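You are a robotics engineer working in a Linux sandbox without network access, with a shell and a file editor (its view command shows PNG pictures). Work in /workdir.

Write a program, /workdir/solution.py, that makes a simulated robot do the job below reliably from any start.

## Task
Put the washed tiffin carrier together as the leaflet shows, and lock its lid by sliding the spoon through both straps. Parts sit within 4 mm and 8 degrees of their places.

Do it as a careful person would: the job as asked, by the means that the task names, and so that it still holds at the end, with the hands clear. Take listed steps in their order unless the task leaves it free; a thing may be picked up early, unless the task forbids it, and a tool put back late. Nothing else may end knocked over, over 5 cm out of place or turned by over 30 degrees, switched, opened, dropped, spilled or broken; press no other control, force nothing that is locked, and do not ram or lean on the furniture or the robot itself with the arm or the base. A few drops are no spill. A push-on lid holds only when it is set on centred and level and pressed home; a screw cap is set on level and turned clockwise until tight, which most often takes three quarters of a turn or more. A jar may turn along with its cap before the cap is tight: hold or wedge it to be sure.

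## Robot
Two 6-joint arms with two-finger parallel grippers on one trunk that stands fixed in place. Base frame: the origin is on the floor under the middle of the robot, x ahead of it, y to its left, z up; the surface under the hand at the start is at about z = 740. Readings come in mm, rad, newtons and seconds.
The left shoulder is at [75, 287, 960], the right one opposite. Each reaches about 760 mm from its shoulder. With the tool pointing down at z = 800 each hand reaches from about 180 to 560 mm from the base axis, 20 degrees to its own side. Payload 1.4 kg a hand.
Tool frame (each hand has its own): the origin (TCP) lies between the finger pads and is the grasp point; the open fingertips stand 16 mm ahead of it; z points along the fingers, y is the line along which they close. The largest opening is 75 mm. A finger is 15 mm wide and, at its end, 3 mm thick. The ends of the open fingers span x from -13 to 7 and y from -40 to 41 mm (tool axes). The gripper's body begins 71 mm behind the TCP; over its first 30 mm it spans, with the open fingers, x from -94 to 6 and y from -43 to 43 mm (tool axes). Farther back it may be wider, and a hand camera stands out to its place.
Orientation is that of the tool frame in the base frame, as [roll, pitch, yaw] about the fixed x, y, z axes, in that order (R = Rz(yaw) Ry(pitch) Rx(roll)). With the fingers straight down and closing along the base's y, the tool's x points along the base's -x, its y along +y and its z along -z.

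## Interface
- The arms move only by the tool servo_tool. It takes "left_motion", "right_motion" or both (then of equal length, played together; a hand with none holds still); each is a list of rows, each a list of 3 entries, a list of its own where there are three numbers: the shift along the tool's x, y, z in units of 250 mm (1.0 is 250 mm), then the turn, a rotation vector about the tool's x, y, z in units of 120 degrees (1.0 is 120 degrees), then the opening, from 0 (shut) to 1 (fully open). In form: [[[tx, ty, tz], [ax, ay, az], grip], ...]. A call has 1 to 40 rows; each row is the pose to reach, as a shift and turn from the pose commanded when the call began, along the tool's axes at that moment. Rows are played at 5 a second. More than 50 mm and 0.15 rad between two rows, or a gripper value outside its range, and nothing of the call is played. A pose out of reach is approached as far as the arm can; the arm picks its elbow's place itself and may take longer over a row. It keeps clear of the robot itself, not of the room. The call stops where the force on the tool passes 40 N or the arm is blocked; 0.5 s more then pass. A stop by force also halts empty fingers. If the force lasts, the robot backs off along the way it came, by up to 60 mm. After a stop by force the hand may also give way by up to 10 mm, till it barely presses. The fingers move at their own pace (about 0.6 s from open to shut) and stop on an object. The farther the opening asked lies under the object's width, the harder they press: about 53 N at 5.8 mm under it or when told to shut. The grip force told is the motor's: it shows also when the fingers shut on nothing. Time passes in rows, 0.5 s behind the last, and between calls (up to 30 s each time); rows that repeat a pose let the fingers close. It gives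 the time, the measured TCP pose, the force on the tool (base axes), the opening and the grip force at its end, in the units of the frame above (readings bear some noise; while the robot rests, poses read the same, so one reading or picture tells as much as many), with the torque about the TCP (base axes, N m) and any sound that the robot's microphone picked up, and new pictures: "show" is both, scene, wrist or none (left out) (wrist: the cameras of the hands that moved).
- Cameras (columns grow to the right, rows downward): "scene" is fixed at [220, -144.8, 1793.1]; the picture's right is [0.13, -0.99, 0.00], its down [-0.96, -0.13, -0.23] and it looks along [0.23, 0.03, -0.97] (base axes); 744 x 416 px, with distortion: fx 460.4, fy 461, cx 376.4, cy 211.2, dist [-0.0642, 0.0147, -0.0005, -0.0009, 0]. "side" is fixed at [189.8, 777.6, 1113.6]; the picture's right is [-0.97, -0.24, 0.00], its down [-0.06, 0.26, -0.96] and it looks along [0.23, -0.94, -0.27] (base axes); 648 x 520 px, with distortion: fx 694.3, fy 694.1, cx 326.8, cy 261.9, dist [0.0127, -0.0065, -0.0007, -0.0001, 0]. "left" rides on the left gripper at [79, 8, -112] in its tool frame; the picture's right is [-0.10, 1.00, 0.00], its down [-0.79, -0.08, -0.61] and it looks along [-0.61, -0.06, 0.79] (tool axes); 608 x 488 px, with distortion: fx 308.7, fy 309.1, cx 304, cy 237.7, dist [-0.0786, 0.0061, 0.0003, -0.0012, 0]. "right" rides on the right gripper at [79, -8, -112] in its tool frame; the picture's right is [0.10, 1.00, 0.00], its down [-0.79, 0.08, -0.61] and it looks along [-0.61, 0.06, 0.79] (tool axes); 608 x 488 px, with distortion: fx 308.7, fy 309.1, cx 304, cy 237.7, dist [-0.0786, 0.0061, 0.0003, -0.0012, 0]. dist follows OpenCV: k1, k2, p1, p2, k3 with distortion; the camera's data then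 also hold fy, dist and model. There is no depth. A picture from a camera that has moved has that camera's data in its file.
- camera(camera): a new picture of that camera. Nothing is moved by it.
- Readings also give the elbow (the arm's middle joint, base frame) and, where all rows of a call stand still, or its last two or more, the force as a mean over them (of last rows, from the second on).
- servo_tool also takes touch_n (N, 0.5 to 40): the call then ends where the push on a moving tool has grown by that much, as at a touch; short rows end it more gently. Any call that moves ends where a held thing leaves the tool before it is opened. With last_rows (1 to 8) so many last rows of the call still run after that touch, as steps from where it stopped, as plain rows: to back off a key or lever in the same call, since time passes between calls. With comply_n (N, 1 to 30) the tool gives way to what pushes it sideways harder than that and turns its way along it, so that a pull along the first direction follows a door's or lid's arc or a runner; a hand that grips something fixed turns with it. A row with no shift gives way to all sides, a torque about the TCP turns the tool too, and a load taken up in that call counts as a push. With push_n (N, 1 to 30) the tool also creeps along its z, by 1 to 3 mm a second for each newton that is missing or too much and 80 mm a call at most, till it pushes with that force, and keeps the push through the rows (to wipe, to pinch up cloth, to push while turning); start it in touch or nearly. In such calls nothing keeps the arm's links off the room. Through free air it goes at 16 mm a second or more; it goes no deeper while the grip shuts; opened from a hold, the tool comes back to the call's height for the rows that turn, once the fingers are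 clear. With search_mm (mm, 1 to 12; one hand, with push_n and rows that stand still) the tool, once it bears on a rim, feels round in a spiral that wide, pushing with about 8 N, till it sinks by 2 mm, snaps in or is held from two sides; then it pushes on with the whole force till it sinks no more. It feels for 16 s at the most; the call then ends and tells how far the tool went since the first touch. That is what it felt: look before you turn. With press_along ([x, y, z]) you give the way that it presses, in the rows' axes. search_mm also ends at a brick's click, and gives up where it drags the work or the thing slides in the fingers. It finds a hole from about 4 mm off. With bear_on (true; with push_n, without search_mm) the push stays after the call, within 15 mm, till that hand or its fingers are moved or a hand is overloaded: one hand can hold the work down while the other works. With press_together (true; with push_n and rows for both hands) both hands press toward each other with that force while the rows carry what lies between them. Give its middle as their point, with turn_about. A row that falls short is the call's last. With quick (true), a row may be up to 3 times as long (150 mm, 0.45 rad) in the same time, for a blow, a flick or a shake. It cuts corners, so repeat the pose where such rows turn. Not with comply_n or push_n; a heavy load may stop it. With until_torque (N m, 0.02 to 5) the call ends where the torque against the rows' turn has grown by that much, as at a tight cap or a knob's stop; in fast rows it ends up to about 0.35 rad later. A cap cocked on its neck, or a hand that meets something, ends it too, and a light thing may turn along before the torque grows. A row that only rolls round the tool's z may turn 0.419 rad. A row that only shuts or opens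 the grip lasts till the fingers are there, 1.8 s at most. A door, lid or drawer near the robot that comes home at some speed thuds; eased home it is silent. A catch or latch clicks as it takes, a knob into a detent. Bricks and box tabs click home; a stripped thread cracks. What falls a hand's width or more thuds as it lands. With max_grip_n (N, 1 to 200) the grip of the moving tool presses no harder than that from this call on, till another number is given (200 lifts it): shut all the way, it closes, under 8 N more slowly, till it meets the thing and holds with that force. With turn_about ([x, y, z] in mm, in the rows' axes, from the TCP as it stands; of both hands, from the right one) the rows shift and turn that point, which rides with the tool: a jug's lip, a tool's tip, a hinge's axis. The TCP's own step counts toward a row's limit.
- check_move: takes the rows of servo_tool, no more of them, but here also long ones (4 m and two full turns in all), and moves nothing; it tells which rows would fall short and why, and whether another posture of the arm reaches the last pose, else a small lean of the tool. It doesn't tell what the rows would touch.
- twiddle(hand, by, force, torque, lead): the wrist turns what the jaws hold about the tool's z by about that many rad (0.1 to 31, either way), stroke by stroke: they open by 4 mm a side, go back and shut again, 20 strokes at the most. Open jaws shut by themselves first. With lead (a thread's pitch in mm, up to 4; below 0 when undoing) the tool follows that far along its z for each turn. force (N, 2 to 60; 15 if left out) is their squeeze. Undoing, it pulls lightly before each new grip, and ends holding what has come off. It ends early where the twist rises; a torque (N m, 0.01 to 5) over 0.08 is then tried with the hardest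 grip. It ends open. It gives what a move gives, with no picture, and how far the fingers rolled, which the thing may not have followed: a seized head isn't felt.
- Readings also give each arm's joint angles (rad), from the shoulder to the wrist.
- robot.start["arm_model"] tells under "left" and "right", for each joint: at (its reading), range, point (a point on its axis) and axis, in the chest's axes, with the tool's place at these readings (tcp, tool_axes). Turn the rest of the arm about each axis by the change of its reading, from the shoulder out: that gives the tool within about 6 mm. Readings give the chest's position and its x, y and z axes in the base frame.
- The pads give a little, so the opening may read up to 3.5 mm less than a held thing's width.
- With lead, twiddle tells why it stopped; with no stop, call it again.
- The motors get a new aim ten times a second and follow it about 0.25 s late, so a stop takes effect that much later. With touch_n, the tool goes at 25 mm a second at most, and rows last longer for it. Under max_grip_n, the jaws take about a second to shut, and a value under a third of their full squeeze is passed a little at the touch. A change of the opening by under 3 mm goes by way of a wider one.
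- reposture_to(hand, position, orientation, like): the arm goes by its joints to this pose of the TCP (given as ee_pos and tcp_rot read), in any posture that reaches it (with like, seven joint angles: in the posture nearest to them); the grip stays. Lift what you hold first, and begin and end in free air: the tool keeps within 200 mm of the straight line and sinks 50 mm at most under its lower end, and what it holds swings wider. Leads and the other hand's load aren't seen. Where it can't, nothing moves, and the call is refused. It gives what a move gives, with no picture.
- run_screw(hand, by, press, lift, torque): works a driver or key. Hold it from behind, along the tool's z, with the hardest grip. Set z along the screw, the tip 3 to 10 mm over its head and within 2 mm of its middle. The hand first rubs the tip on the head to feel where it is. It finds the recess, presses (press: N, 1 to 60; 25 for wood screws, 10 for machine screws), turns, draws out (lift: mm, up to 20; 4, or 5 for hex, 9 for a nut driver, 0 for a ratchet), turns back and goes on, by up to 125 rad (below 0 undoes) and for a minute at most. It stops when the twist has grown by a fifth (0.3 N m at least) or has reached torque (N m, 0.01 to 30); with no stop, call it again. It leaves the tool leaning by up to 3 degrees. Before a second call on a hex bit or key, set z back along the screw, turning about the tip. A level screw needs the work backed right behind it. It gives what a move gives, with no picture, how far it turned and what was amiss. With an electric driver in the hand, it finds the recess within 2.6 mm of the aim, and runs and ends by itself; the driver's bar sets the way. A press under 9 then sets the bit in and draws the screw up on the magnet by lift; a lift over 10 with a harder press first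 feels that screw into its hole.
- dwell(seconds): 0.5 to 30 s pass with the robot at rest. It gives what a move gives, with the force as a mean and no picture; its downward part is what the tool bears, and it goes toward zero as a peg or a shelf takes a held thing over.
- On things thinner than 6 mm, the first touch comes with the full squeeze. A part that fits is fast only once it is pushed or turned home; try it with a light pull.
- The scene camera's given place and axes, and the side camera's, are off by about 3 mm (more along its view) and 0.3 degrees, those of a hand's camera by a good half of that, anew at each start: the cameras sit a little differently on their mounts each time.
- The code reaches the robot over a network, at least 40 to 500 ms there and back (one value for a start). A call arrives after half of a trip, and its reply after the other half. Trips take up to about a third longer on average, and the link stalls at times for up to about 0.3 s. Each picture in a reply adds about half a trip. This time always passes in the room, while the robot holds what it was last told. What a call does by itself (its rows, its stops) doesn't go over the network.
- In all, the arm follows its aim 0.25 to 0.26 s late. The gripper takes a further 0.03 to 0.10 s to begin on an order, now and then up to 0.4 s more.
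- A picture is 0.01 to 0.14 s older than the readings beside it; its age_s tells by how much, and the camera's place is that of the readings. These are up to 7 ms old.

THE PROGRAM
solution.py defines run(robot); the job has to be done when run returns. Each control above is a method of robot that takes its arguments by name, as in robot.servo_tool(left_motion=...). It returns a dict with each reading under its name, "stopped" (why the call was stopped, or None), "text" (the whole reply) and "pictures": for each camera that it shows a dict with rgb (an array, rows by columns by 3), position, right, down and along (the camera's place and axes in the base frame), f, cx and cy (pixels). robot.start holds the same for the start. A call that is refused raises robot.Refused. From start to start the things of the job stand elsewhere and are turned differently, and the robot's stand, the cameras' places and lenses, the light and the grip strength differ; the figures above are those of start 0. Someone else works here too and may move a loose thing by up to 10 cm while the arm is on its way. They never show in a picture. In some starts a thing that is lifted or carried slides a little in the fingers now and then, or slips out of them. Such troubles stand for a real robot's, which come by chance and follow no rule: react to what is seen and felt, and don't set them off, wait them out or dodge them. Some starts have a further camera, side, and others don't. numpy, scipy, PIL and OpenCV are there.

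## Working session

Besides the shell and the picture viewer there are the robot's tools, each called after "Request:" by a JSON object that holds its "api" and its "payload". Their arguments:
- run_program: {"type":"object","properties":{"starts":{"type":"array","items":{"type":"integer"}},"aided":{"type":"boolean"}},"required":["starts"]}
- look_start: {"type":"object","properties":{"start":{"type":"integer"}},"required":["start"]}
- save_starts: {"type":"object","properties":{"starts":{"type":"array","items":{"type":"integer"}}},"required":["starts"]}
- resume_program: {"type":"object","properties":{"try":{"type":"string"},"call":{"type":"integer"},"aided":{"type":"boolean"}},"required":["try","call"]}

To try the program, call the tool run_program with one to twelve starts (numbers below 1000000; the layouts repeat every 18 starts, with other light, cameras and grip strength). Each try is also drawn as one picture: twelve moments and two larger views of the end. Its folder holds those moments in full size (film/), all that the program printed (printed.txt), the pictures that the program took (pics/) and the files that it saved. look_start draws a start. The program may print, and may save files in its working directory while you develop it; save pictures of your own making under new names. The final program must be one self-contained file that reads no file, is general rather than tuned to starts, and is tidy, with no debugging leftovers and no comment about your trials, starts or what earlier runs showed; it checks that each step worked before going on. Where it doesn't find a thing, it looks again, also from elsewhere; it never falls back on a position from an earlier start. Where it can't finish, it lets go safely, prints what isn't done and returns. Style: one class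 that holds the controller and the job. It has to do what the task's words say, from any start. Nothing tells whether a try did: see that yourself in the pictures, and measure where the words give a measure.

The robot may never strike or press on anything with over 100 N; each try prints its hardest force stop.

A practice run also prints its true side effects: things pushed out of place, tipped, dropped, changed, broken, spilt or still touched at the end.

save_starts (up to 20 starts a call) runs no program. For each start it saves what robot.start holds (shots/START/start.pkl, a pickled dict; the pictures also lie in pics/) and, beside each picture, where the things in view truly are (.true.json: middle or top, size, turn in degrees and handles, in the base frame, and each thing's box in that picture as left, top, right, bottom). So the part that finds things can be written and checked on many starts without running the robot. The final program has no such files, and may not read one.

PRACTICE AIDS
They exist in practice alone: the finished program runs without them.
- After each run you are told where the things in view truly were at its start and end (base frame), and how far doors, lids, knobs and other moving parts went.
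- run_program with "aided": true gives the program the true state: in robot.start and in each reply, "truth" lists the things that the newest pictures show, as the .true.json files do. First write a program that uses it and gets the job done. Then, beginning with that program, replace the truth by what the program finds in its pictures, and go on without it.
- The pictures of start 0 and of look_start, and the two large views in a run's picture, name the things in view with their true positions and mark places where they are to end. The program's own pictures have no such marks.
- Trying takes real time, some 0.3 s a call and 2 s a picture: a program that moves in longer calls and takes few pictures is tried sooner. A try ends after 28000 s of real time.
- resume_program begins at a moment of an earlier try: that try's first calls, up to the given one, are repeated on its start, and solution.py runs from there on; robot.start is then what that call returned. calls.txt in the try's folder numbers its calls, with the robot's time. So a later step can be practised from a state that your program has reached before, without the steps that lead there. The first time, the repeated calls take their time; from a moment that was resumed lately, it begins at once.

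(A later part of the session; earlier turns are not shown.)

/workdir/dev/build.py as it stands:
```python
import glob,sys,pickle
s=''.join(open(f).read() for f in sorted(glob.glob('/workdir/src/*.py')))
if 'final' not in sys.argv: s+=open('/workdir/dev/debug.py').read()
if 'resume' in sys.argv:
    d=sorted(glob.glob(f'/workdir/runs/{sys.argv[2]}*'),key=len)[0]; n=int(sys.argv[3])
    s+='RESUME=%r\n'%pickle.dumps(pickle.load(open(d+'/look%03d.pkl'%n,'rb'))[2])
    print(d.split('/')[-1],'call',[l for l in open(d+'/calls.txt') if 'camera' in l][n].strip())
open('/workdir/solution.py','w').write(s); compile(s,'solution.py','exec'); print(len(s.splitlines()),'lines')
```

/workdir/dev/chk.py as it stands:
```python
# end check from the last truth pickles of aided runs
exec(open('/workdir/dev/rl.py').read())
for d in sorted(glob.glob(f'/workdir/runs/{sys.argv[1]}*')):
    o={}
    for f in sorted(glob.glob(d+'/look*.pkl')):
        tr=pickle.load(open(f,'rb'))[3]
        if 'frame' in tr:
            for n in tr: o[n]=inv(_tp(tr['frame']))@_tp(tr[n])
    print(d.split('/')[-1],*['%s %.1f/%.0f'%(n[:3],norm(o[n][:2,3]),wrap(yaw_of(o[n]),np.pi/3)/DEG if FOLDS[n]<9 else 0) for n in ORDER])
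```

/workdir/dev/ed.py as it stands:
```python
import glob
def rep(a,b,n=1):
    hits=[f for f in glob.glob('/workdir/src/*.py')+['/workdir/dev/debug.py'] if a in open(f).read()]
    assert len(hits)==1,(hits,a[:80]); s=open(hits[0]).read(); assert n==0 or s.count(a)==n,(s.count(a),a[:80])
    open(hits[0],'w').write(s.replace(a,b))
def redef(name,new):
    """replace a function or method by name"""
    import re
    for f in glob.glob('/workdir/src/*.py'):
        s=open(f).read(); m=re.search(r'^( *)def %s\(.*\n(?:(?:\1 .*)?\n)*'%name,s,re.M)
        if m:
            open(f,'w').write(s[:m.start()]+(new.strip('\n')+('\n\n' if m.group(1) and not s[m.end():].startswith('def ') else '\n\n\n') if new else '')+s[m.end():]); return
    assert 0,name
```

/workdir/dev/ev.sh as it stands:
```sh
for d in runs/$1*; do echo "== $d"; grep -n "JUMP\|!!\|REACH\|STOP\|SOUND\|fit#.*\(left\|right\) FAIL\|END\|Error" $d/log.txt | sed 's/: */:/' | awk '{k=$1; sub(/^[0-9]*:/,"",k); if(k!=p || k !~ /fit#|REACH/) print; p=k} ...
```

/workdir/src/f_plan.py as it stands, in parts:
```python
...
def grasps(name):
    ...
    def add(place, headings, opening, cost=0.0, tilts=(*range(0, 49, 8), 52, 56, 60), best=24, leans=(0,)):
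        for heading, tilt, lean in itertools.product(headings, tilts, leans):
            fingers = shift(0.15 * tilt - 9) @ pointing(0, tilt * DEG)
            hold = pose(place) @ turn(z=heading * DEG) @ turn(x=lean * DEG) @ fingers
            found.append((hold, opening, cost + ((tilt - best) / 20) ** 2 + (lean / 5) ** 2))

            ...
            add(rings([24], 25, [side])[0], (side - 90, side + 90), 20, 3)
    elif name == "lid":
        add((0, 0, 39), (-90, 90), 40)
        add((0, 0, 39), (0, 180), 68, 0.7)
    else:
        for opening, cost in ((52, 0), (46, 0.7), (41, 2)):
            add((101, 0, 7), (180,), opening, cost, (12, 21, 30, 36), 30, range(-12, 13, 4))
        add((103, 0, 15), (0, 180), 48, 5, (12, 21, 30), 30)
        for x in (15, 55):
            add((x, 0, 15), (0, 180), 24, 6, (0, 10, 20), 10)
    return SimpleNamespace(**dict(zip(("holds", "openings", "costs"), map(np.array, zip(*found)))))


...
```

View /workdir/v/a.png

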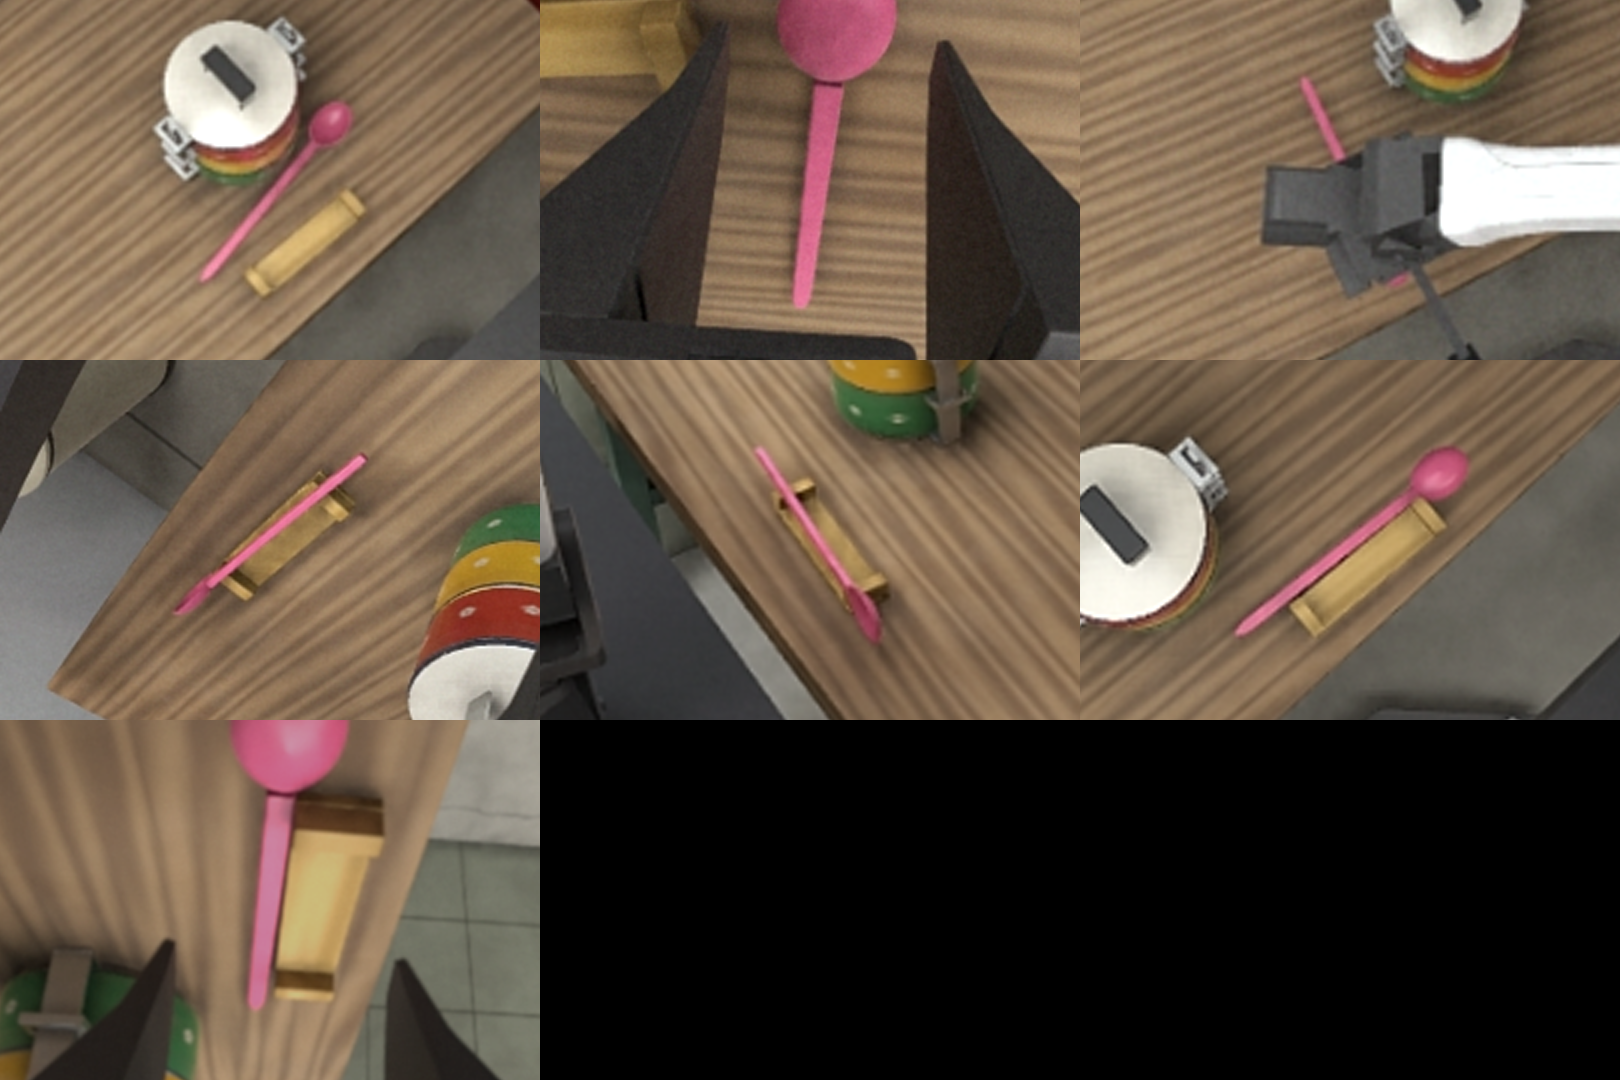

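```bash
cd /workdir && for f in runs/0[123]*/log.txt; do case $f in *037_*) continue;; esac; grep -q STOP $f || grep -m1 JUMP $f | awk '{print $2}'; done | sort | uniq -c; cat > /tmp/e.py <<'E'
exec(open('/workdir/dev/ed.py').read())
rep('''        for x in (15, 55):
            add((x, 0, 15), (0, 180), 24, 6, (0, 10, 20), 10)''','''        for x in (-55, -20, 15, 55):
            add((x, 0, 15), (0, 180), 24, 6 + abs(x - 35) / 30, (0, 10, 20, 30), 10, (-8, 0, 8))''')
E
python3 /tmp/e.py; grep -n "recover\|fit#9[0-9]" runs/037_start73/log.txt | sed -n '8,16p' | cut -c1-100;  python3 dev/build.py resume 037_start73 106
```

```text
      1 cup
      8 frame
      3 rack
      1 red
      3 yellow
329:  fit#95 right OK spo:74/86/86
330:  fit#96 scene OK fra:149/80/81 spo:35/87/87
331:  fit#97 right OK spo:68/85/84
335:  fit#98 right OK spo:49/75/68
341:> recover c404 t807
345: fit#99 scene OK fra:163/78/81 spo?58/28/30
355:> recover c413 t822
362:> recover c415 t826
369:> recover c417 t829
037_start73 call 426 841.5 s camera
1801 lines
```

Request:
{"api": "resume_program", "payload": {"try": "037_start73", "call": 426, "aided": true}}

```text
start 73: the program ran to its end; ended at 1019 s after 88 calls; force stops 0; side effects: none; picture: runs/038_start73/film.png
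truly, at the start (base frame, mm): tiffin frame middle [596.0, 61.0, 820.0], turned -161.0 degrees; green tin middle [393.0, -206.0, 763.0], turned -178.0 degrees; yellow tin middle [587.0, 261.0, 763.0], turned -19.0 degrees; red tin middle [398.0, 324.0, 763.0], turned -161.0 degrees; rice rack middle [432.0, 152.0, 755.0], turned -96.0 degrees; divider middle [437.0, 1.0, 755.0], turned 151.0 degrees; sauce cup middle [536.0, -61.0, 754.0], turned -100.0 degrees; tiffin lid middle [554.0, -198.0, 762.0], turned -1.0 degrees; long spoon middle [326.0, 32.0, 757.0], turned -93.0 degrees; spoon rest middle [326.0, 35.0, 748.0], turned -93.0 degrees; thumb nut middle [356.0, 480.0, 748.0], turned -90.0 degrees; new washer middle [441.0, 475.0, 759.0], turned -90.0 degrees; knurled headgear middle [526.0, 465.0, 778.0], turned -90.0 degrees
truly, at the end (base frame, mm): tiffin frame middle [447.0, 6.0, 820.0], turned -90.0 degrees; green tin middle [447.0, 7.0, 767.0], turned -90.0 degrees; yellow tin middle [448.0, 6.0, 809.0], turned -90.0 degrees; red tin middle [448.0, 7.0, 851.0], turned 90.0 degrees; rice rack middle [447.0, 7.0, 766.0], turned -95.0 degrees; divider middle [439.0, 12.0, 808.0], turned 149.0 degrees; sauce cup middle [447.0, 6.0, 849.0], turned -140.0 degrees; tiffin lid middle [448.0, 7.0, 890.0], turned -90.0 degrees; long spoon middle [446.0, -15.0, 881.0], turned -90.0 degrees; thumb nut middle [356.0, 480.0, 748.0], turned -90.0 degrees; spoon rest middle [326.0, 35.0, 748.0], turned -92.0 degrees; new washer middle [441.0, 475.0, 759.0], turned -90.0 degrees; cross handle middle [361.0, 725.0, 746.0], turned -75.0 degrees
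```

```bash
cd /workdir && d=$(ls -d runs/* | tail -1); echo $d; grep -v "settle\|fit#.*OK" $d/log.txt | cut -c1-130 | head -50
```

```text
runs/038_start73
> install spoon c0 t841
 > pick spoon  c0 t841
  plan spoon None 0.2s
  plan spoon 24.0 left [-60 0 15] tilt 30 [360 -100 741] 0.3s
  grip left 0 -> 7.7 50.6
     spoon hold [-59.0 2.1 18.6] lean 0.6 rel [-34.9 -67.3 -104.9][0.5 0.1 8.8] frame [440.0 10.8 740.0] TRUE [-33.7 -66.3 -102.5]
 plan spoon None 0.0s
 plan spoon 10.7 left [-59 2 19] tilt 32 [360 -100 741] 0.0s
 > set_down spoon  c18 t881
     spoon hold [-58.9 2.1 18.2] lean 0.4 rel [113.5 -84.1 -85.4][0.3 -0.4 29.0] frame [440.0 10.8 740.0] TRUE [114.6 -83.2 -83.5]
  put [3.5 0.7 3.6][-0.0 -0.7 0.0] F [-0.4, 0.4, 3.4]
  grip left 24 -> 23.8 0.1
> install spoon c29 t906
 > pick spoon  c29 t906
  plan spoon 5.5 right [109 -0 15] tilt 21 [440 11 880] 0.0s
  grip right 0 -> 31.1 51.2
     spoon hold [110.1 0.8 15.5] lean 0.8 rel [116.3 -76.8 -104.2][0.2 -0.9 30.6] frame [440.0 10.9 739.9] TRUE [114.8 -77.5 -103.
 plan spoon 0.0 right [110 1 15] tilt 21 [440 11 880] 0.0s
 > slide right spoon c44 t938
     spoon hold [109.8 0.8 15.2] lean 0.2 rel [168.8 0.7 19.7][0.3 -0.1 -0.3] frame [440.0 10.4 739.9] TRUE [169.0 -0.6 18.5] yaw 
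     spoon hold [110.1 1.2 15.5] lean 1.6 rel [168.4 0.3 19.1][1.7 -0.3 -0.4] frame [439.7 10.3 739.9] TRUE [169.0 -0.6 18.5] yaw 
     spoon hold [110.0 1.0 15.3] lean 0.2 rel [158.7 -0.3 2.3][-0.1 -0.0 -0.6] frame [438.7 10.6 739.9] TRUE [159.0 -1.0 2.5] yaw 
     spoon hold [109.5 1.2 14.5] lean 0.7 rel [158.8 0.4 2.3][0.8 -0.4 -0.1] frame [439.4 10.0 739.9] TRUE [159.0 -1.0 2.5] yaw 0 
     spoon hold [109.4 1.1 14.6] lean 0.5 rel [140.2 -0.9 0.6][-0.4 0.1 0.3] frame [438.8 10.4 739.9] TRUE [141.0 -2.0 0.5] yaw 0 
     spoon hold [108.9 1.2 14.4] lean 0.2 rel [141.1 -0.7 0.9][0.2 0.1 0.3] frame [439.3 10.7 740.0] TRUE [141.0 -2.0 0.5] yaw 0 t
     spoon hold [109.1 1.0 14.7] lean 0.5 rel [30.8 1.1 2.5][-0.2 0.4 -0.1] frame [438.7 11.8 739.9] TRUE [30.0 0.0 1.5] yaw 0 til
     spoon hold [109.7 1.1 14.4] lean 0.3 rel [29.9 1.3 1.5][-0.2 -0.2 -0.2] frame [439.1 11.1 740.0] TRUE [30.0 0.0 1.5] yaw 0 ti
     spoon hold [109.4 1.0 14.6] lean 0.8 rel [11.3 1.0 1.2][0.8 -0.1 0.1] frame [439.3 10.9 740.0] TRUE [11.0 0.0 1.5] yaw 0 tilt
     spoon hold [109.5 1.0 14.5] lean 0.7 rel [11.3 1.1 1.2][0.7 -0.1 -0.0] frame [439.1 10.9 740.0] TRUE [11.0 0.0 1.5] yaw 0 til
     spoon hold [109.4 0.9 14.5] lean 0.6 rel [-0.6 -0.6 2.6][-0.2 0.5 -0.0] frame [439.2 9.8 740.0] TRUE [0.0 -1.0 1.5] yaw 0 til
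     spoon hold [109.3 0.8 14.5] lean 0.4 rel [0.1 -0.6 1.1][-0.2 -0.3 0.1] frame [439.1 10.7 740.0] TRUE [0.0 -1.0 1.5] yaw 0 til
 grip right 48 -> 48.1 0.0
    spoon rel [-0.2 -0.6 0.4][0.5 0.0 0.2] frame [439.0 10.7 740.0] TRUE [0.0 -1.0 0.5] yaw 0 tilt 0
    spoon rel [-0.1 -0.8 0.4][0.4 -0.0 0.1] frame [439.0 10.8 740.0] TRUE [0.0 -1.0 0.5] yaw 0 tilt 0
END t 1019.4 cpu 15 pics 25 ['green', 'rack', 'yellow', 'divider', 'red', 'cup', 'lid', 'spoon']
```

```bash
cd /workdir && python3 dev/build.py
```

```text
1800 lines
```

Request:
{"api": "run_program", "payload": {"starts": [81,82,83,84,85,86,87,88,89,90,91,92], "aided": true}}

```text
start 81: the program ran to its end; ended at 882 s after 425 calls; force stops 0; side effects: none; picture: runs/039_start81/film.png
truly, at the start (base frame, mm): tiffin frame middle [625.0, -170.0, 820.0], turned 135.0 degrees; green tin middle [442.0, -325.0, 763.0], turned -56.0 degrees; yellow tin middle [581.0, 205.0, 763.0], turned -85.0 degrees; red tin middle [407.0, 175.0, 763.0], turned -123.0 degrees; rice rack middle [466.0, -29.0, 755.0], turned -89.0 degrees; divider middle [600.0, 50.0, 755.0], turned 75.0 degrees; sauce cup middle [451.0, -172.0, 754.0], turned -122.0 degrees; tiffin lid middle [626.0, -329.0, 762.0], turned 4.0 degrees; long spoon middle [370.0, -87.0, 757.0], turned -96.0 degrees; spoon rest middle [371.0, -84.0, 748.0], turned -96.0 degrees; thumb nut middle [406.0, 330.0, 748.0], turned -90.0 degrees; new washer middle [491.0, 325.0, 759.0], turned -90.0 degrees
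truly, at the end (base frame, mm): tiffin frame middle [469.0, -21.0, 820.0], turned 90.0 degrees; green tin middle [470.0, -22.0, 767.0], turned 90.0 degrees; yellow tin middle [470.0, -21.0, 809.0], turned -90.0 degrees; red tin middle [469.0, -21.0, 851.0], turned 90.0 degrees; rice rack middle [470.0, -22.0, 766.0], turned -175.0 degrees; divider middle [460.0, -15.0, 808.0], turned 152.0 degrees; sauce cup middle [469.0, -22.0, 849.0], turned -155.0 degrees; tiffin lid middle [469.0, -21.0, 890.0], turned 89.0 degrees; long spoon middle [470.0, -43.0, 881.0], turned -90.0 degrees; spoon rest middle [371.0, -84.0, 748.0], turned -96.0 degrees; cross handle middle [411.0, 575.0, 746.0], turned -75.0 degrees; thumb nut middle [406.0, 330.0, 748.0], turned -90.0 degrees
Trying again: the frame is not where it was.

start 82: the program ran to its end; ended at 792 s after 373 calls; force stops 0; side effects: none; picture: runs/039_start82/film.png
truly, at the start (base frame, mm): tiffin frame middle [526.0, 59.0, 820.0], turned 168.0 degrees; green tin middle [298.0, -299.0, 763.0], turned -18.0 degrees; yellow tin middle [481.0, 264.0, 763.0], turned -179.0 degrees; red tin middle [296.0, 205.0, 763.0], turned -131.0 degrees; rice rack middle [373.0, 16.0, 755.0], turned -85.0 degrees; divider middle [374.0, -153.0, 755.0], turned -10.0 degrees; sauce cup middle [525.0, -128.0, 754.0], turned -118.0 degrees; tiffin lid middle [512.0, -319.0, 762.0], turned 163.0 degrees; long spoon middle [270.0, -48.0, 757.0], turned -91.0 degrees; spoon rest middle [271.0, -45.0, 748.0], turned -91.0 degrees; thumb nut middle [306.0, 380.0, 748.0], turned -90.0 degrees; new washer middle [391.0, 375.0, 759.0], turned -90.0 degrees; knurled headgear middle [476.0, 365.0, 778.0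], turned -90.0 degrees
truly, at the end (base frame, mm): tiffin frame middle [422.0, -17.0, 820.0], turned -96.0 degrees; green tin middle [422.0, -16.0, 767.0], turned 84.0 degrees; yellow tin middle [422.0, -17.0, 809.0], turned 83.0 degrees; red tin middle [421.0, -17.0, 851.0], turned 84.0 degrees; rice rack middle [420.0, -18.0, 766.0], turned -162.0 degrees; divider middle [432.0, -12.0, 808.0], turned 24.0 degrees; sauce cup middle [422.0, -18.0, 849.0], turned -127.0 degrees; tiffin lid middle [421.0, -17.0, 890.0], turned 84.0 degrees; long spoon middle [419.0, -37.0, 881.0], turned -96.0 degrees; spoon rest middle [271.0, -45.0, 748.0], turned -91.0 degrees; thumb nut middle [306.0, 380.0, 748.0], turned -90.0 degrees; cross handle middle [311.0, 625.0, 746.0], turned -75.0 degrees; new washer middle [391.0, 375.0, 759.0], turned -90.0 degrees

start 83: the program ran to its end; ended at 98 s after 28 calls; force stops 0; side effects: none; picture: runs/039_start83/film.png
truly, at the start (base frame, mm): tiffin frame middle [533.0, 20.0, 820.0], turned 153.0 degrees; green tin middle [335.0, -244.0, 763.0], turned -3.0 degrees; yellow tin middle [519.0, 207.0, 763.0], turned -6.0 degrees; red tin middle [321.0, 196.0, 763.0], turned -65.0 degrees; rice rack middle [369.0, 28.0, 755.0], turned -89.0 degrees; divider middle [379.0, -92.0, 755.0], turned 171.0 degrees; sauce cup middle [576.0, -173.0, 754.0], turned 62.0 degrees; tiffin lid middle [536.0, -300.0, 762.0], turned 1.0 degrees; long spoon middle [269.0, -46.0, 757.0], turned -90.0 degrees; spoon rest middle [269.0, -43.0, 748.0], turned -90.0 degrees; thumb nut middle [306.0, 380.0, 748.0], turned -90.0 degrees; new washer middle [391.0, 375.0, 759.0], turned -90.0 degrees; knurled headgear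 middle [476.0, 365.0, 778.0], turned -90.0 degrees
truly, at the end (base frame, mm): tiffin frame middle [533.0, 20.0, 820.0], turned 153.0 degrees; green tin middle [335.0, -244.0, 763.0], turned -3.0 degrees; yellow tin middle [519.0, 207.0, 763.0], turned -6.0 degrees; red tin middle [321.0, 196.0, 763.0], turned -65.0 degrees; rice rack middle [369.0, 28.0, 755.0], turned -89.0 degrees; divider middle [379.0, -92.0, 755.0], turned 171.0 degrees; sauce cup middle [576.0, -173.0, 754.0], turned 62.0 degrees; tiffin lid middle [536.0, -300.0, 762.0], turned 1.0 degrees; long spoon middle [269.0, -46.0, 757.0], turned -90.0 degrees; spoon rest middle [269.0, -43.0, 748.0], turned -90.0 degrees; thumb nut middle [306.0, 380.0, 748.0], turned -90.0 degrees; cross handle middle [311.0, 625.0, 746.0], turned -75.0 degrees; new washer middle [391.0, 375.0, 759.0], turned -90.0 degrees
Stopped: cannot find: green. Not done: green, rack, yellow, divider, red, cup, lid, spoon.

start 84: the program ran to its end; ended at 789 s after 398 calls; force stops 0; side effects: none; picture: runs/039_start84/film.png
truly, at the start (base frame, mm): tiffin frame middle [521.0, -59.0, 820.0], turned -106.0 degrees; green tin middle [330.0, -340.0, 763.0], turned -33.0 degrees; yellow tin middle [503.0, 173.0, 763.0], turned 90.0 degrees; red tin middle [331.0, 177.0, 763.0], turned -72.0 degrees; rice rack middle [384.0, 7.0, 755.0], turned -89.0 degrees; divider middle [378.0, -165.0, 755.0], turned 80.0 degrees; sauce cup middle [527.0, -182.0, 754.0], turned 157.0 degrees; tiffin lid middle [531.0, -305.0, 762.0], turned -8.0 degrees; long spoon middle [288.0, -37.0, 757.0], turned -88.0 degrees; spoon rest middle [288.0, -34.0, 748.0], turned -88.0 degrees; new washer middle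 [391.0, 325.0, 759.0], turned -90.0 degrees; thumb nut middle [306.0, 330.0, 748.0], turned -90.0 degrees; knurled headgear middle [476.0, 315.0, 778.0], turned -90.0 degrees; bell cover middle [546.0, 400.0, 760.0], turned -90.0 degrees
truly, at the end (base frame, mm): tiffin frame middle [420.0, -20.0, 820.0], turned -89.0 degrees; green tin middle [422.0, -19.0, 767.0], turned 91.0 degrees; yellow tin middle [421.0, -21.0, 809.0], turned 91.0 degrees; red tin middle [421.0, -19.0, 851.0], turned -89.0 degrees; rice rack middle [421.0, -20.0, 766.0], turned -31.0 degrees; divider middle [429.0, -14.0, 808.0], turned 31.0 degrees; sauce cup middle [421.0, -19.0, 849.0], turned 69.0 degrees; tiffin lid middle [421.0, -20.0, 890.0], turned -89.0 degrees; long spoon middle [421.0, -40.0, 881.0], turned -89.0 degrees; spoon rest middle [288.0, -34.0, 748.0], turned -88.0 degrees; cross handle middle [311.0, 575.0, 746.0], turned -75.0 degrees; thumb nut middle [306.0, 330.0, 748.0], turned -90.0 degrees; new washer middle [391.0, 325.0, 759.0], turned -90.0 degrees; scrap tray middle [441.0, 615.0, 753.0], turned -88.0 degrees

start 85: the program ran to its end; ended at 898 s after 436 calls; force stops 0; side effects: none; picture: runs/039_start85/film.png
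truly, at the start (base frame, mm): tiffin frame middle [596.0, 137.0, 820.0], turned 165.0 degrees; green tin middle [395.0, -188.0, 763.0], turned -11.0 degrees; yellow tin middle [570.0, 301.0, 763.0], turned 175.0 degrees; red tin middle [406.0, 343.0, 763.0], turned -97.0 degrees; rice rack middle [447.0, 91.0, 755.0], turned -81.0 degrees; divider middle [439.0, -47.0, 755.0], turned -24.0 degrees; sauce cup middle [545.0, -23.0, 754.0], turned 100.0 degrees; tiffin lid middle [593.0, -193.0, 762.0], turned 9.0 degrees; long spoon middle [314.0, 72.0, 757.0], turned -88.0 degrees; spoon rest middle [314.0, 75.0, 748.0], turned -88.0 degrees; thumb nut middle [356.0, 480.0, 748.0], turned -90.0 degrees; new washer middle [441.0, 475.0, 759.0], turned -90.0 degrees; knurled headgear middle [526.0, 465.0, 778.0], turned -90.0 degrees
truly, at the end (base frame, mm): tiffin frame middle [455.0, -38.0, 820.0], turned 90.0 degrees; green tin middle [454.0, -38.0, 767.0], turned 91.0 degrees; yellow tin middle [454.0, -38.0, 809.0], turned 90.0 degrees; red tin middle [454.0, -37.0, 851.0], turned 91.0 degrees; rice rack middle [455.0, -38.0, 766.0], turned -91.0 degrees; divider middle [445.0, -33.0, 808.0], turned 150.0 degrees; sauce cup middle [455.0, -38.0, 849.0], turned 29.0 degrees; tiffin lid middle [454.0, -38.0, 890.0], turned 90.0 degrees; long spoon middle [455.0, -59.0, 881.0], turned -89.0 degrees; thumb nut middle [356.0, 480.0, 748.0], turned -90.0 degrees; spoon rest middle [314.0, 75.0, 748.0], turned -88.0 degrees; new washer middle [441.0, 475.0, 759.0], turned -90.0 degrees; cross handle middle [361.0, 725.0, 746.0], turned -75.0 degrees

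start 86: the program ran to its end; ended at 892 s after 393 calls; force stops 0; side effects: none; picture: runs/039_start86/film.png
truly, at the start (base frame, mm): tiffin frame middle [593.0, -138.0, 820.0], turned 73.0 degrees; green tin middle [373.0, -311.0, 763.0], turned 9.0 degrees; yellow tin middle [572.0, 172.0, 763.0], turned -24.0 degrees; red tin middle [382.0, 185.0, 763.0], turned -113.0 degrees; rice rack middle [426.0, 0.0, 755.0], turned -104.0 degrees; divider middle [444.0, -148.0, 755.0], turned 179.0 degrees; sauce cup middle [620.0, 25.0, 754.0], turned -23.0 degrees; tiffin lid middle [564.0, -324.0, 762.0], turned 22.0 degrees; long spoon middle [316.0, -120.0, 757.0], turned -92.0 degrees; spoon rest middle [317.0, -117.0, 748.0], turned -92.0 degrees; thumb nut middle [356.0, 330.0, 748.0], turned -90.0 degrees; cross handle middle [361.0, 575.0, 746.0], turned -75.0 degrees; new washer middle [441.0, 325.0, 759.0], turned -90.0 degrees; scrap tray middle [491.0, 615.0, 753.0], turned -88.0 degrees; knurled headgear middle [526.0, 315.0, 778.0], turned -90.0 degrees; bell cover middle [596.0, 400.0, 760.0], turned -90.0 degrees
truly, at the end (base frame, mm): tiffin frame middle [418.0, -16.0, 820.0], turned 90.0 degrees; green tin middle [419.0, -16.0, 767.0], turned 90.0 degrees; yellow tin middle [419.0, -17.0, 809.0], turned -89.0 degrees; red tin middle [418.0, -16.0, 851.0], turned -89.0 degrees; rice rack middle [418.0, -17.0, 766.0], turned 169.0 degrees; divider middle [410.0, -11.0, 808.0], turned 151.0 degrees; sauce cup middle [418.0, -18.0, 849.0], turned -53.0 degrees; tiffin lid middle [419.0, -16.0, 890.0], turned 91.0 degrees; long spoon middle [419.0, -37.0, 881.0], turned -90.0 degrees; spoon rest middle [317.0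, -117.0, 748.0], turned -92.0 degrees; cross handle middle [361.0, 575.0, 746.0], turned -75.0 degrees; thumb nut middle [356.0, 330.0, 748.0], turned -90.0 degrees
Trying again: the rack has gone.

start 87: the program ran to its end; ended at 791 s after 390 calls; force stops 0; side effects: none; picture: runs/039_start87/film.png
truly, at the start (base frame, mm): tiffin frame middle [538.0, -106.0, 820.0], turned -97.0 degrees; green tin middle [340.0, -338.0, 763.0], turned -7.0 degrees; yellow tin middle [520.0, 81.0, 763.0], turned 2.0 degrees; red tin middle [342.0, 183.0, 763.0], turned -58.0 degrees; rice rack middle [368.0, -57.0, 755.0], turned -90.0 degrees; divider middle [413.0, -190.0, 755.0], turned -21.0 degrees; sauce cup middle [520.0, -223.0, 754.0], turned -96.0 degrees; tiffin lid middle [514.0, -326.0, 762.0], turned 2.0 degrees; long spoon middle [284.0, -101.0, 757.0], turned -90.0 degrees; spoon rest middle [284.0, -98.0, 748.0], turned -90.0 degrees; thumb nut middle [306.0, 330.0, 748.0], turned -90.0 degrees; new washer middle [391.0, 325.0, 759.0], turned -90.0 degrees; knurled headgear middle [476.0, 315.0, 778.0], turned -90.0 degrees; tiffin leaflet middle [710.0, -85.0, 873.0], turned -90.0 degrees
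truly, at the end (base frame, mm): tiffin frame middle [428.0, -23.0, 820.0], turned -89.0 degrees; green tin middle [427.0, -23.0, 767.0], turned 91.0 degrees; yellow tin middle [429.0, -22.0, 809.0], turned -89.0 degrees; red tin middle [429.0, -22.0, 851.0], turned -89.0 degrees; rice rack middle [427.0, -23.0, 766.0], turned 178.0 degrees; divider middle [429.0, -34.0, 808.0], turned -90.0 degrees; sauce cup middle [428.0, -22.0, 849.0], turned 174.0 degrees; tiffin lid middle [427.0, -23.0, 890.0], turned 91.0 degrees; long spoon middle [429.0, -43.0, 881.0], turned -89.0 degrees; spoon rest middle [284.0, -98.0, 748.0], turned -90.0 degrees; cross handle middle [311.0, 575.0, 746.0], turned -75.0 degrees; thumb nut middle [306.0, 330.0, 748.0], turned -90.0 degrees; new washer middle [391.0, 325.0, 759.0], turned -90.0 degrees; scrap tray middle [441.0, 615.0, 753.0], turned -88.0 degrees

start 88: the program ran to its end; ended at 820 s after 384 calls; force stops 0; side effects: none; picture: runs/039_start88/film.png
truly, at the start (base frame, mm): tiffin frame middle [539.0, -25.0, 820.0], turned -155.0 degrees; green tin middle [315.0, -289.0, 763.0], turned 2.0 degrees; yellow tin middle [516.0, 203.0, 763.0], turned 171.0 degrees; red tin middle [324.0, 177.0, 763.0], turned 29.0 degrees; rice rack middle [378.0, 17.0, 755.0], turned -81.0 degrees; divider middle [362.0, -152.0, 755.0], turned 171.0 degrees; sauce cup middle [468.0, -169.0, 754.0], turned -104.0 degrees; tiffin lid middle [524.0, -286.0, 762.0], turned 7.0 degrees; long spoon middle [275.0, -47.0, 757.0], turned -88.0 degrees; spoon rest middle [275.0, -44.0, 748.0], turned -88.0 degrees; thumb nut middle [306.0, 380.0, 748.0], turned -90.0 degrees; new washer middle [391.0, 375.0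, 759.0], turned -90.0 degrees; knurled headgear middle [476.0, 365.0, 778.0], turned -90.0 degrees
truly, at the end (base frame, mm): tiffin frame middle [427.0, -21.0, 820.0], turned -89.0 degrees; green tin middle [428.0, -20.0, 767.0], turned 91.0 degrees; yellow tin middle [426.0, -21.0, 809.0], turned 92.0 degrees; red tin middle [428.0, -20.0, 851.0], turned -89.0 degrees; rice rack middle [428.0, -21.0, 766.0], turned -177.0 degrees; divider middle [416.0, -15.0, 808.0], turned 151.0 degrees; sauce cup middle [428.0, -21.0, 849.0], turned -120.0 degrees; tiffin lid middle [427.0, -21.0, 890.0], turned -88.0 degrees; long spoon middle [427.0, -42.0, 881.0], turned -89.0 degrees; spoon rest middle [275.0, -44.0, 748.0], turned -88.0 degrees; thumb nut middle [306.0, 380.0, 748.0], turned -90.0 degrees; cross handle middle [311.0, 625.0, 746.0], turned -75.0 degrees; new washer middle [391.0, 375.0, 759.0], turned -90.0 degrees

start 89: the program ran to its end; ended at 815 s after 362 calls; force stops 0; side effects: none; picture: runs/039_start89/film.png
truly, at the start (base frame, mm): tiffin frame middle [536.0, -49.0, 820.0], turned -3.0 degrees; green tin middle [321.0, -362.0, 763.0], turned -43.0 degrees; yellow tin middle [541.0, 125.0, 763.0], turned 82.0 degrees; red tin middle [346.0, 188.0, 763.0], turned 131.0 degrees; rice rack middle [396.0, -4.0, 755.0], turned -89.0 degrees; divider middle [376.0, -181.0, 755.0], turned 82.0 degrees; sauce cup middle [532.0, -145.0, 754.0], turned -92.0 degrees; tiffin lid middle [523.0, -327.0, 762.0], turned 1.0 degrees; long spoon middle [273.0, -34.0, 757.0], turned -89.0 degrees; spoon rest middle [273.0, -30.0, 748.0], turned -89.0 degrees; thumb nut middle [306.0, 330.0, 748.0], turned -90.0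 degrees; new washer middle [391.0, 325.0, 759.0], turned -90.0 degrees; knurled headgear middle [476.0, 315.0, 778.0], turned -90.0 degrees; tiffin leaflet middle [735.0, -100.0, 873.0], turned -90.0 degrees
truly, at the end (base frame, mm): tiffin frame middle [424.0, -15.0, 820.0], turned -90.0 degrees; green tin middle [423.0, -15.0, 767.0], turned 91.0 degrees; yellow tin middle [424.0, -15.0, 809.0], turned 90.0 degrees; red tin middle [424.0, -14.0, 851.0], turned 91.0 degrees; rice rack middle [424.0, -16.0, 766.0], turned -178.0 degrees; divider middle [435.0, -9.0, 808.0], turned 31.0 degrees; sauce cup middle [424.0, -15.0, 849.0], turned 177.0 degrees; tiffin lid middle [425.0, -14.0, 890.0], turned -90.0 degrees; long spoon middle [423.0, -35.0, 881.0], turned -90.0 degrees; spoon rest middle [273.0, -30.0, 748.0], turned -89.0 degrees; cross handle middle [311.0, 575.0, 746.0], turned -75.0 degrees; thumb nut middle [306.0, 330.0, 748.0], turned -90.0 degrees; new washer middle [391.0, 325.0, 759.0], turned -90.0 degrees

start 90: the program ran to its end; ended at 780 s after 393 calls; force stops 0; side effects: none; picture: runs/039_start90/film.png
truly, at the start (base frame, mm): tiffin frame middle [544.0, -24.0, 820.0], turned 166.0 degrees; green tin middle [330.0, -329.0, 763.0], turned -8.0 degrees; yellow tin middle [508.0, 186.0, 763.0], turned 142.0 degrees; red tin middle [327.0, 101.0, 763.0], turned 86.0 degrees; rice rack middle [385.0, -51.0, 755.0], turned -166.0 degrees; divider middle [371.0, -184.0, 755.0], turned -19.0 degrees; sauce cup middle [512.0, -215.0, 754.0], turned 177.0 degrees; tiffin lid middle [532.0, -333.0, 762.0], turned 4.0 degrees; long spoon middle [277.0, -135.0, 757.0], turned -87.0 degrees; spoon rest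 middle [277.0, -132.0, 748.0], turned -87.0 degrees; thumb nut middle [306.0, 330.0, 748.0], turned -90.0 degrees; cross handle middle [311.0, 575.0, 746.0], turned -75.0 degrees; new washer middle [391.0, 325.0, 759.0], turned -90.0 degrees; knurled headgear middle [476.0, 315.0, 778.0], turned -90.0 degrees; scrap tray middle [441.0, 615.0, 753.0], turned -88.0 degrees; bell cover middle [546.0, 400.0, 760.0], turned -90.0 degrees
truly, at the end (base frame, mm): tiffin frame middle [422.0, -17.0, 820.0], turned 91.0 degrees; green tin middle [421.0, -18.0, 767.0], turned 91.0 degrees; yellow tin middle [423.0, -17.0, 809.0], turned 91.0 degrees; red tin middle [421.0, -16.0, 851.0], turned 91.0 degrees; rice rack middle [421.0, -18.0, 766.0], turned -104.0 degrees; divider middle [424.0, -30.0, 808.0], turned -89.0 degrees; sauce cup middle [421.0, -17.0, 849.0], turned 88.0 degrees; tiffin lid middle [423.0, -17.0, 890.0], turned 91.0 degrees; long spoon middle [422.0, -38.0, 881.0], turned -89.0 degrees; spoon rest middle [277.0, -132.0, 748.0], turned -87.0 degrees; cross handle middle [311.0, 575.0, 746.0], turned -75.0 degrees; thumb nut middle [306.0, 330.0, 748.0], turned -90.0 degrees; new washer middle [391.0, 325.0, 759.0], turned -90.0 degrees; scrap tray middle [441.0, 615.0, 753.0], turned -88.0 degrees

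start 91: the program ran to its end; ended at 886 s after 433 calls; force stops 0; side effects: none; picture: runs/039_start91/film.png
truly, at the start (base frame, mm): tiffin frame middle [596.0, 62.0, 820.0], turned -161.0 degrees; green tin middle [393.0, -206.0, 763.0], turned -178.0 degrees; yellow tin middle [587.0, 261.0, 763.0], turned -19.0 degrees; red tin middle [398.0, 324.0, 763.0], turned -161.0 degrees; rice rack middle [431.0, 152.0, 755.0], turned -96.0 degrees; divider middle [437.0, 1.0, 755.0], turned 151.0 degrees; sauce cup middle [536.0, -61.0, 754.0], turned -100.0 degrees; tiffin lid middle [554.0, -198.0, 762.0], turned -1.0 degrees; long spoon middle [326.0, 32.0, 757.0], turned -93.0 degrees; spoon rest middle [326.0, 35.0, 748.0], turned -93.0 degrees; thumb nut middle [356.0, 480.0, 748.0], turned -90.0 degrees; new washer middle [441.0, 475.0, 759.0], turned -90.0 degrees; knurled headgear middle [526.0, 465.0, 778.0], turned -90.0 degrees
truly, at the end (base frame, mm): tiffin frame middle [448.0, -1.0, 820.0], turned -89.0 degrees; green tin middle [447.0, -2.0, 767.0], turned -89.0 degrees; yellow tin middle [449.0, -1.0, 809.0], turned -89.0 degrees; red tin middle [449.0, -2.0, 851.0], turned 91.0 degrees; rice rack middle [447.0, -2.0, 766.0], turned 176.0 degrees; divider middle [438.0, 4.0, 808.0], turned 151.0 degrees; sauce cup middle [450.0, -3.0, 849.0], turned -82.0 degrees; tiffin lid middle [449.0, -1.0, 890.0], turned -90.0 degrees; long spoon middle [449.0, -22.0, 881.0], turned -89.0 degrees; thumb nut middle [356.0, 480.0, 748.0], turned -90.0 degrees; spoon rest middle [326.0, 35.0, 748.0], turned -93.0 degrees; new washer middle [441.0, 475.0, 759.0], turned -90.0 degrees; cross handle middle [361.0, 725.0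, 746.0], turned -75.0 degrees

start 92: the program ran to its end; ended at 759 s after 393 calls; force stops 0; side effects: none; picture: runs/039_start92/film.png
truly, at the start (base frame, mm): tiffin frame middle [582.0, 67.0, 820.0], turned -72.0 degrees; green tin middle [389.0, -184.0, 763.0], turned -5.0 degrees; yellow tin middle [556.0, 299.0, 763.0], turned -97.0 degrees; red tin middle [374.0, 301.0, 763.0], turned -153.0 degrees; rice rack middle [437.0, 124.0, 755.0], turned -82.0 degrees; divider middle [443.0, -52.0, 755.0], turned -17.0 degrees; sauce cup middle [630.0, -73.0, 754.0], turned 52.0 degrees; tiffin lid middle [580.0, -222.0, 762.0], turned 158.0 degrees; long spoon middle [335.0, 33.0, 757.0], turned -83.0 degrees; spoon rest middle [335.0, 36.0, 748.0], turned -83.0 degrees; thumb nut middle [356.0, 480.0, 748.0], turned -90.0 degrees; new washer middle [441.0, 475.0, 759.0], turned -90.0 degrees; knurled headgear middle [526.0, 465.0, 778.0], turned -90.0 degrees; bell cover middle [596.0, 550.0, 760.0], turned -90.0 degrees
truly, at the end (base frame, mm): tiffin frame middle [472.0, -9.0, 820.0], turned -90.0 degrees; green tin middle [471.0, -8.0, 767.0], turned 91.0 degrees; yellow tin middle [471.0, -9.0, 809.0], turned -89.0 degrees; red tin middle [473.0, -10.0, 851.0], turned 90.0 degrees; rice rack middle [472.0, -8.0, 766.0], turned -76.0 degrees; divider middle [481.0, -4.0, 808.0], turned 30.0 degrees; sauce cup middle [473.0, -10.0, 849.0], turned 21.0 degrees; tiffin lid middle [472.0, -9.0, 890.0], turned 90.0 degrees; long spoon middle [472.0, -30.0, 881.0], turned -90.0 degrees; thumb nut middle [356.0, 480.0, 748.0], turned -90.0 degrees; spoon rest middle [335.0, 36.0, 748.0], turned -83.0 degrees; new washer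 middle [441.0, 475.0, 759.0], turned -90.0 degrees; cross handle middle [361.0, 725.0, 746.0], turned -75.0 degrees
```

```bash
cd /workdir && bash dev/ev.sh 039 120 | grep -v "END t"; python3 dev/chk.py 039
```

```text
== runs/039_start81
58:JUMP frame [470.0, -20.0, 820.0] 89.0 -> [485.0, -84.0, 820.0] 90.0 0
61:!! the frame is not where it was
207:fit#63 left FAIL 
== runs/039_start82
== runs/039_start83
22:fit#1 left FAIL gre?109/39/22
33:fit#2 right FAIL gre?113/25/19
44:fit#3 left FAIL gre?117/30/27
55:fit#4 right FAIL gre?102/41/48
66:fit#5 left FAIL gre?132/32/46
77:fit#6 right FAIL gre?137/27/28
85:!! cannot find: green
== runs/039_start84
285:fit#83 right FAIL spo?50/36/25
== runs/039_start85
190:fit#59 right FAIL 
== runs/039_start86
21:JUMP rack [426.0, 0.0, 755.0] -104.0 -> [521.0, -22.0, 755.0] -105.0 0
22:fit#5 left FAIL rac?61/11/0
25:!! the rack has gone
== runs/039_start87
38:JUMP frame [538.0, -106.0, 820.0] -97.0 -> [529.0, -50.0, 820.0] -91.0 0
39:fit#10 right FAIL fra?216/10/10 yel?43/33/51
== runs/039_start88
== runs/039_start89
== runs/039_start90
19:JUMP rack [385.0, -51.0, 755.0] -166.0 -> [345.0, -13.0, 755.0] -166.0 0
20:fit#3 left FAIL rac?64/11/0
311:fit#92 right FAIL spo?26/19/19
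== runs/039_start91
197:JUMP red [398.0, 324.0, 763.0] -161.0 -> [386.0, 261.0, 763.0] -162.0 0
198:fit#59 left FAIL red?116/10/8
== runs/039_start92
171:fit#52 left FAIL 
039_start81 gre 1.4/0 rac 1.4/0 yel 1.0/-0 div 1.4/2 red 0.0/0 cup 1.0/0 lid 0.0/-1 spo 1.4/-0
039_start82 gre 1.0/-0 rac 2.2/0 yel 0.0/-1 div 0.7/0 red 1.0/-0 cup 1.0/0 lid 1.0/-0 spo 1.2/0
039_start83 gre 330.0/24 rac 164.2/0 yel 187.5/21 div 182.3/18 red 275.5/22 cup 197.7/0 lid 320.0/28 spo 267.8/-3
039_start84 gre 2.2/0 rac 1.0/0 yel 1.4/0 div 1.0/-0 red 1.4/0 cup 1.4/0 lid 1.0/0 spo 1.2/0
039_start85 gre 1.0/1 rac 0.0/0 yel 1.0/0 div 0.9/0 red 1.4/1 cup 0.0/0 lid 1.0/0 spo 0.4/1
039_start86 gre 1.0/0 rac 1.0/0 yel 1.4/1 div 2.3/1 red 0.0/1 cup 2.0/0 lid 1.0/1 spo 1.0/-0
039_start87 gre 1.0/0 rac 1.0/0 yel 1.4/0 div 1.2/-1 red 1.4/0 cup 1.0/0 lid 1.0/0 spo 1.2/0
039_start88 gre 1.4/0 rac 1.0/0 yel 1.0/1 div 0.8/-0 red 1.4/0 cup 1.0/0 lid 0.0/1 spo 0.4/0
039_start89 gre 1.0/1 rac 1.0/0 yel 0.0/0 div 1.0/1 red 1.0/1 cup 0.0/0 lid 1.4/0 spo 1.4/0
039_start90 gre 1.4/0 rac 1.4/0 yel 1.0/0 div 2.2/-0 red 1.4/0 cup 1.0/0 lid 1.0/0 spo 0.4/-0
039_start91 gre 1.4/0 rac 1.4/0 yel 1.0/0 div 0.7/-0 red 1.4/0 cup 2.8/0 lid 1.0/-1 spo 0.6/0
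039_start92 gre 1.4/1 rac 1.0/0 yel 1.0/1 div 1.4/-0 red 1.4/0 cup 1.4/0 lid 0.0/0 spo 0.0/0
```

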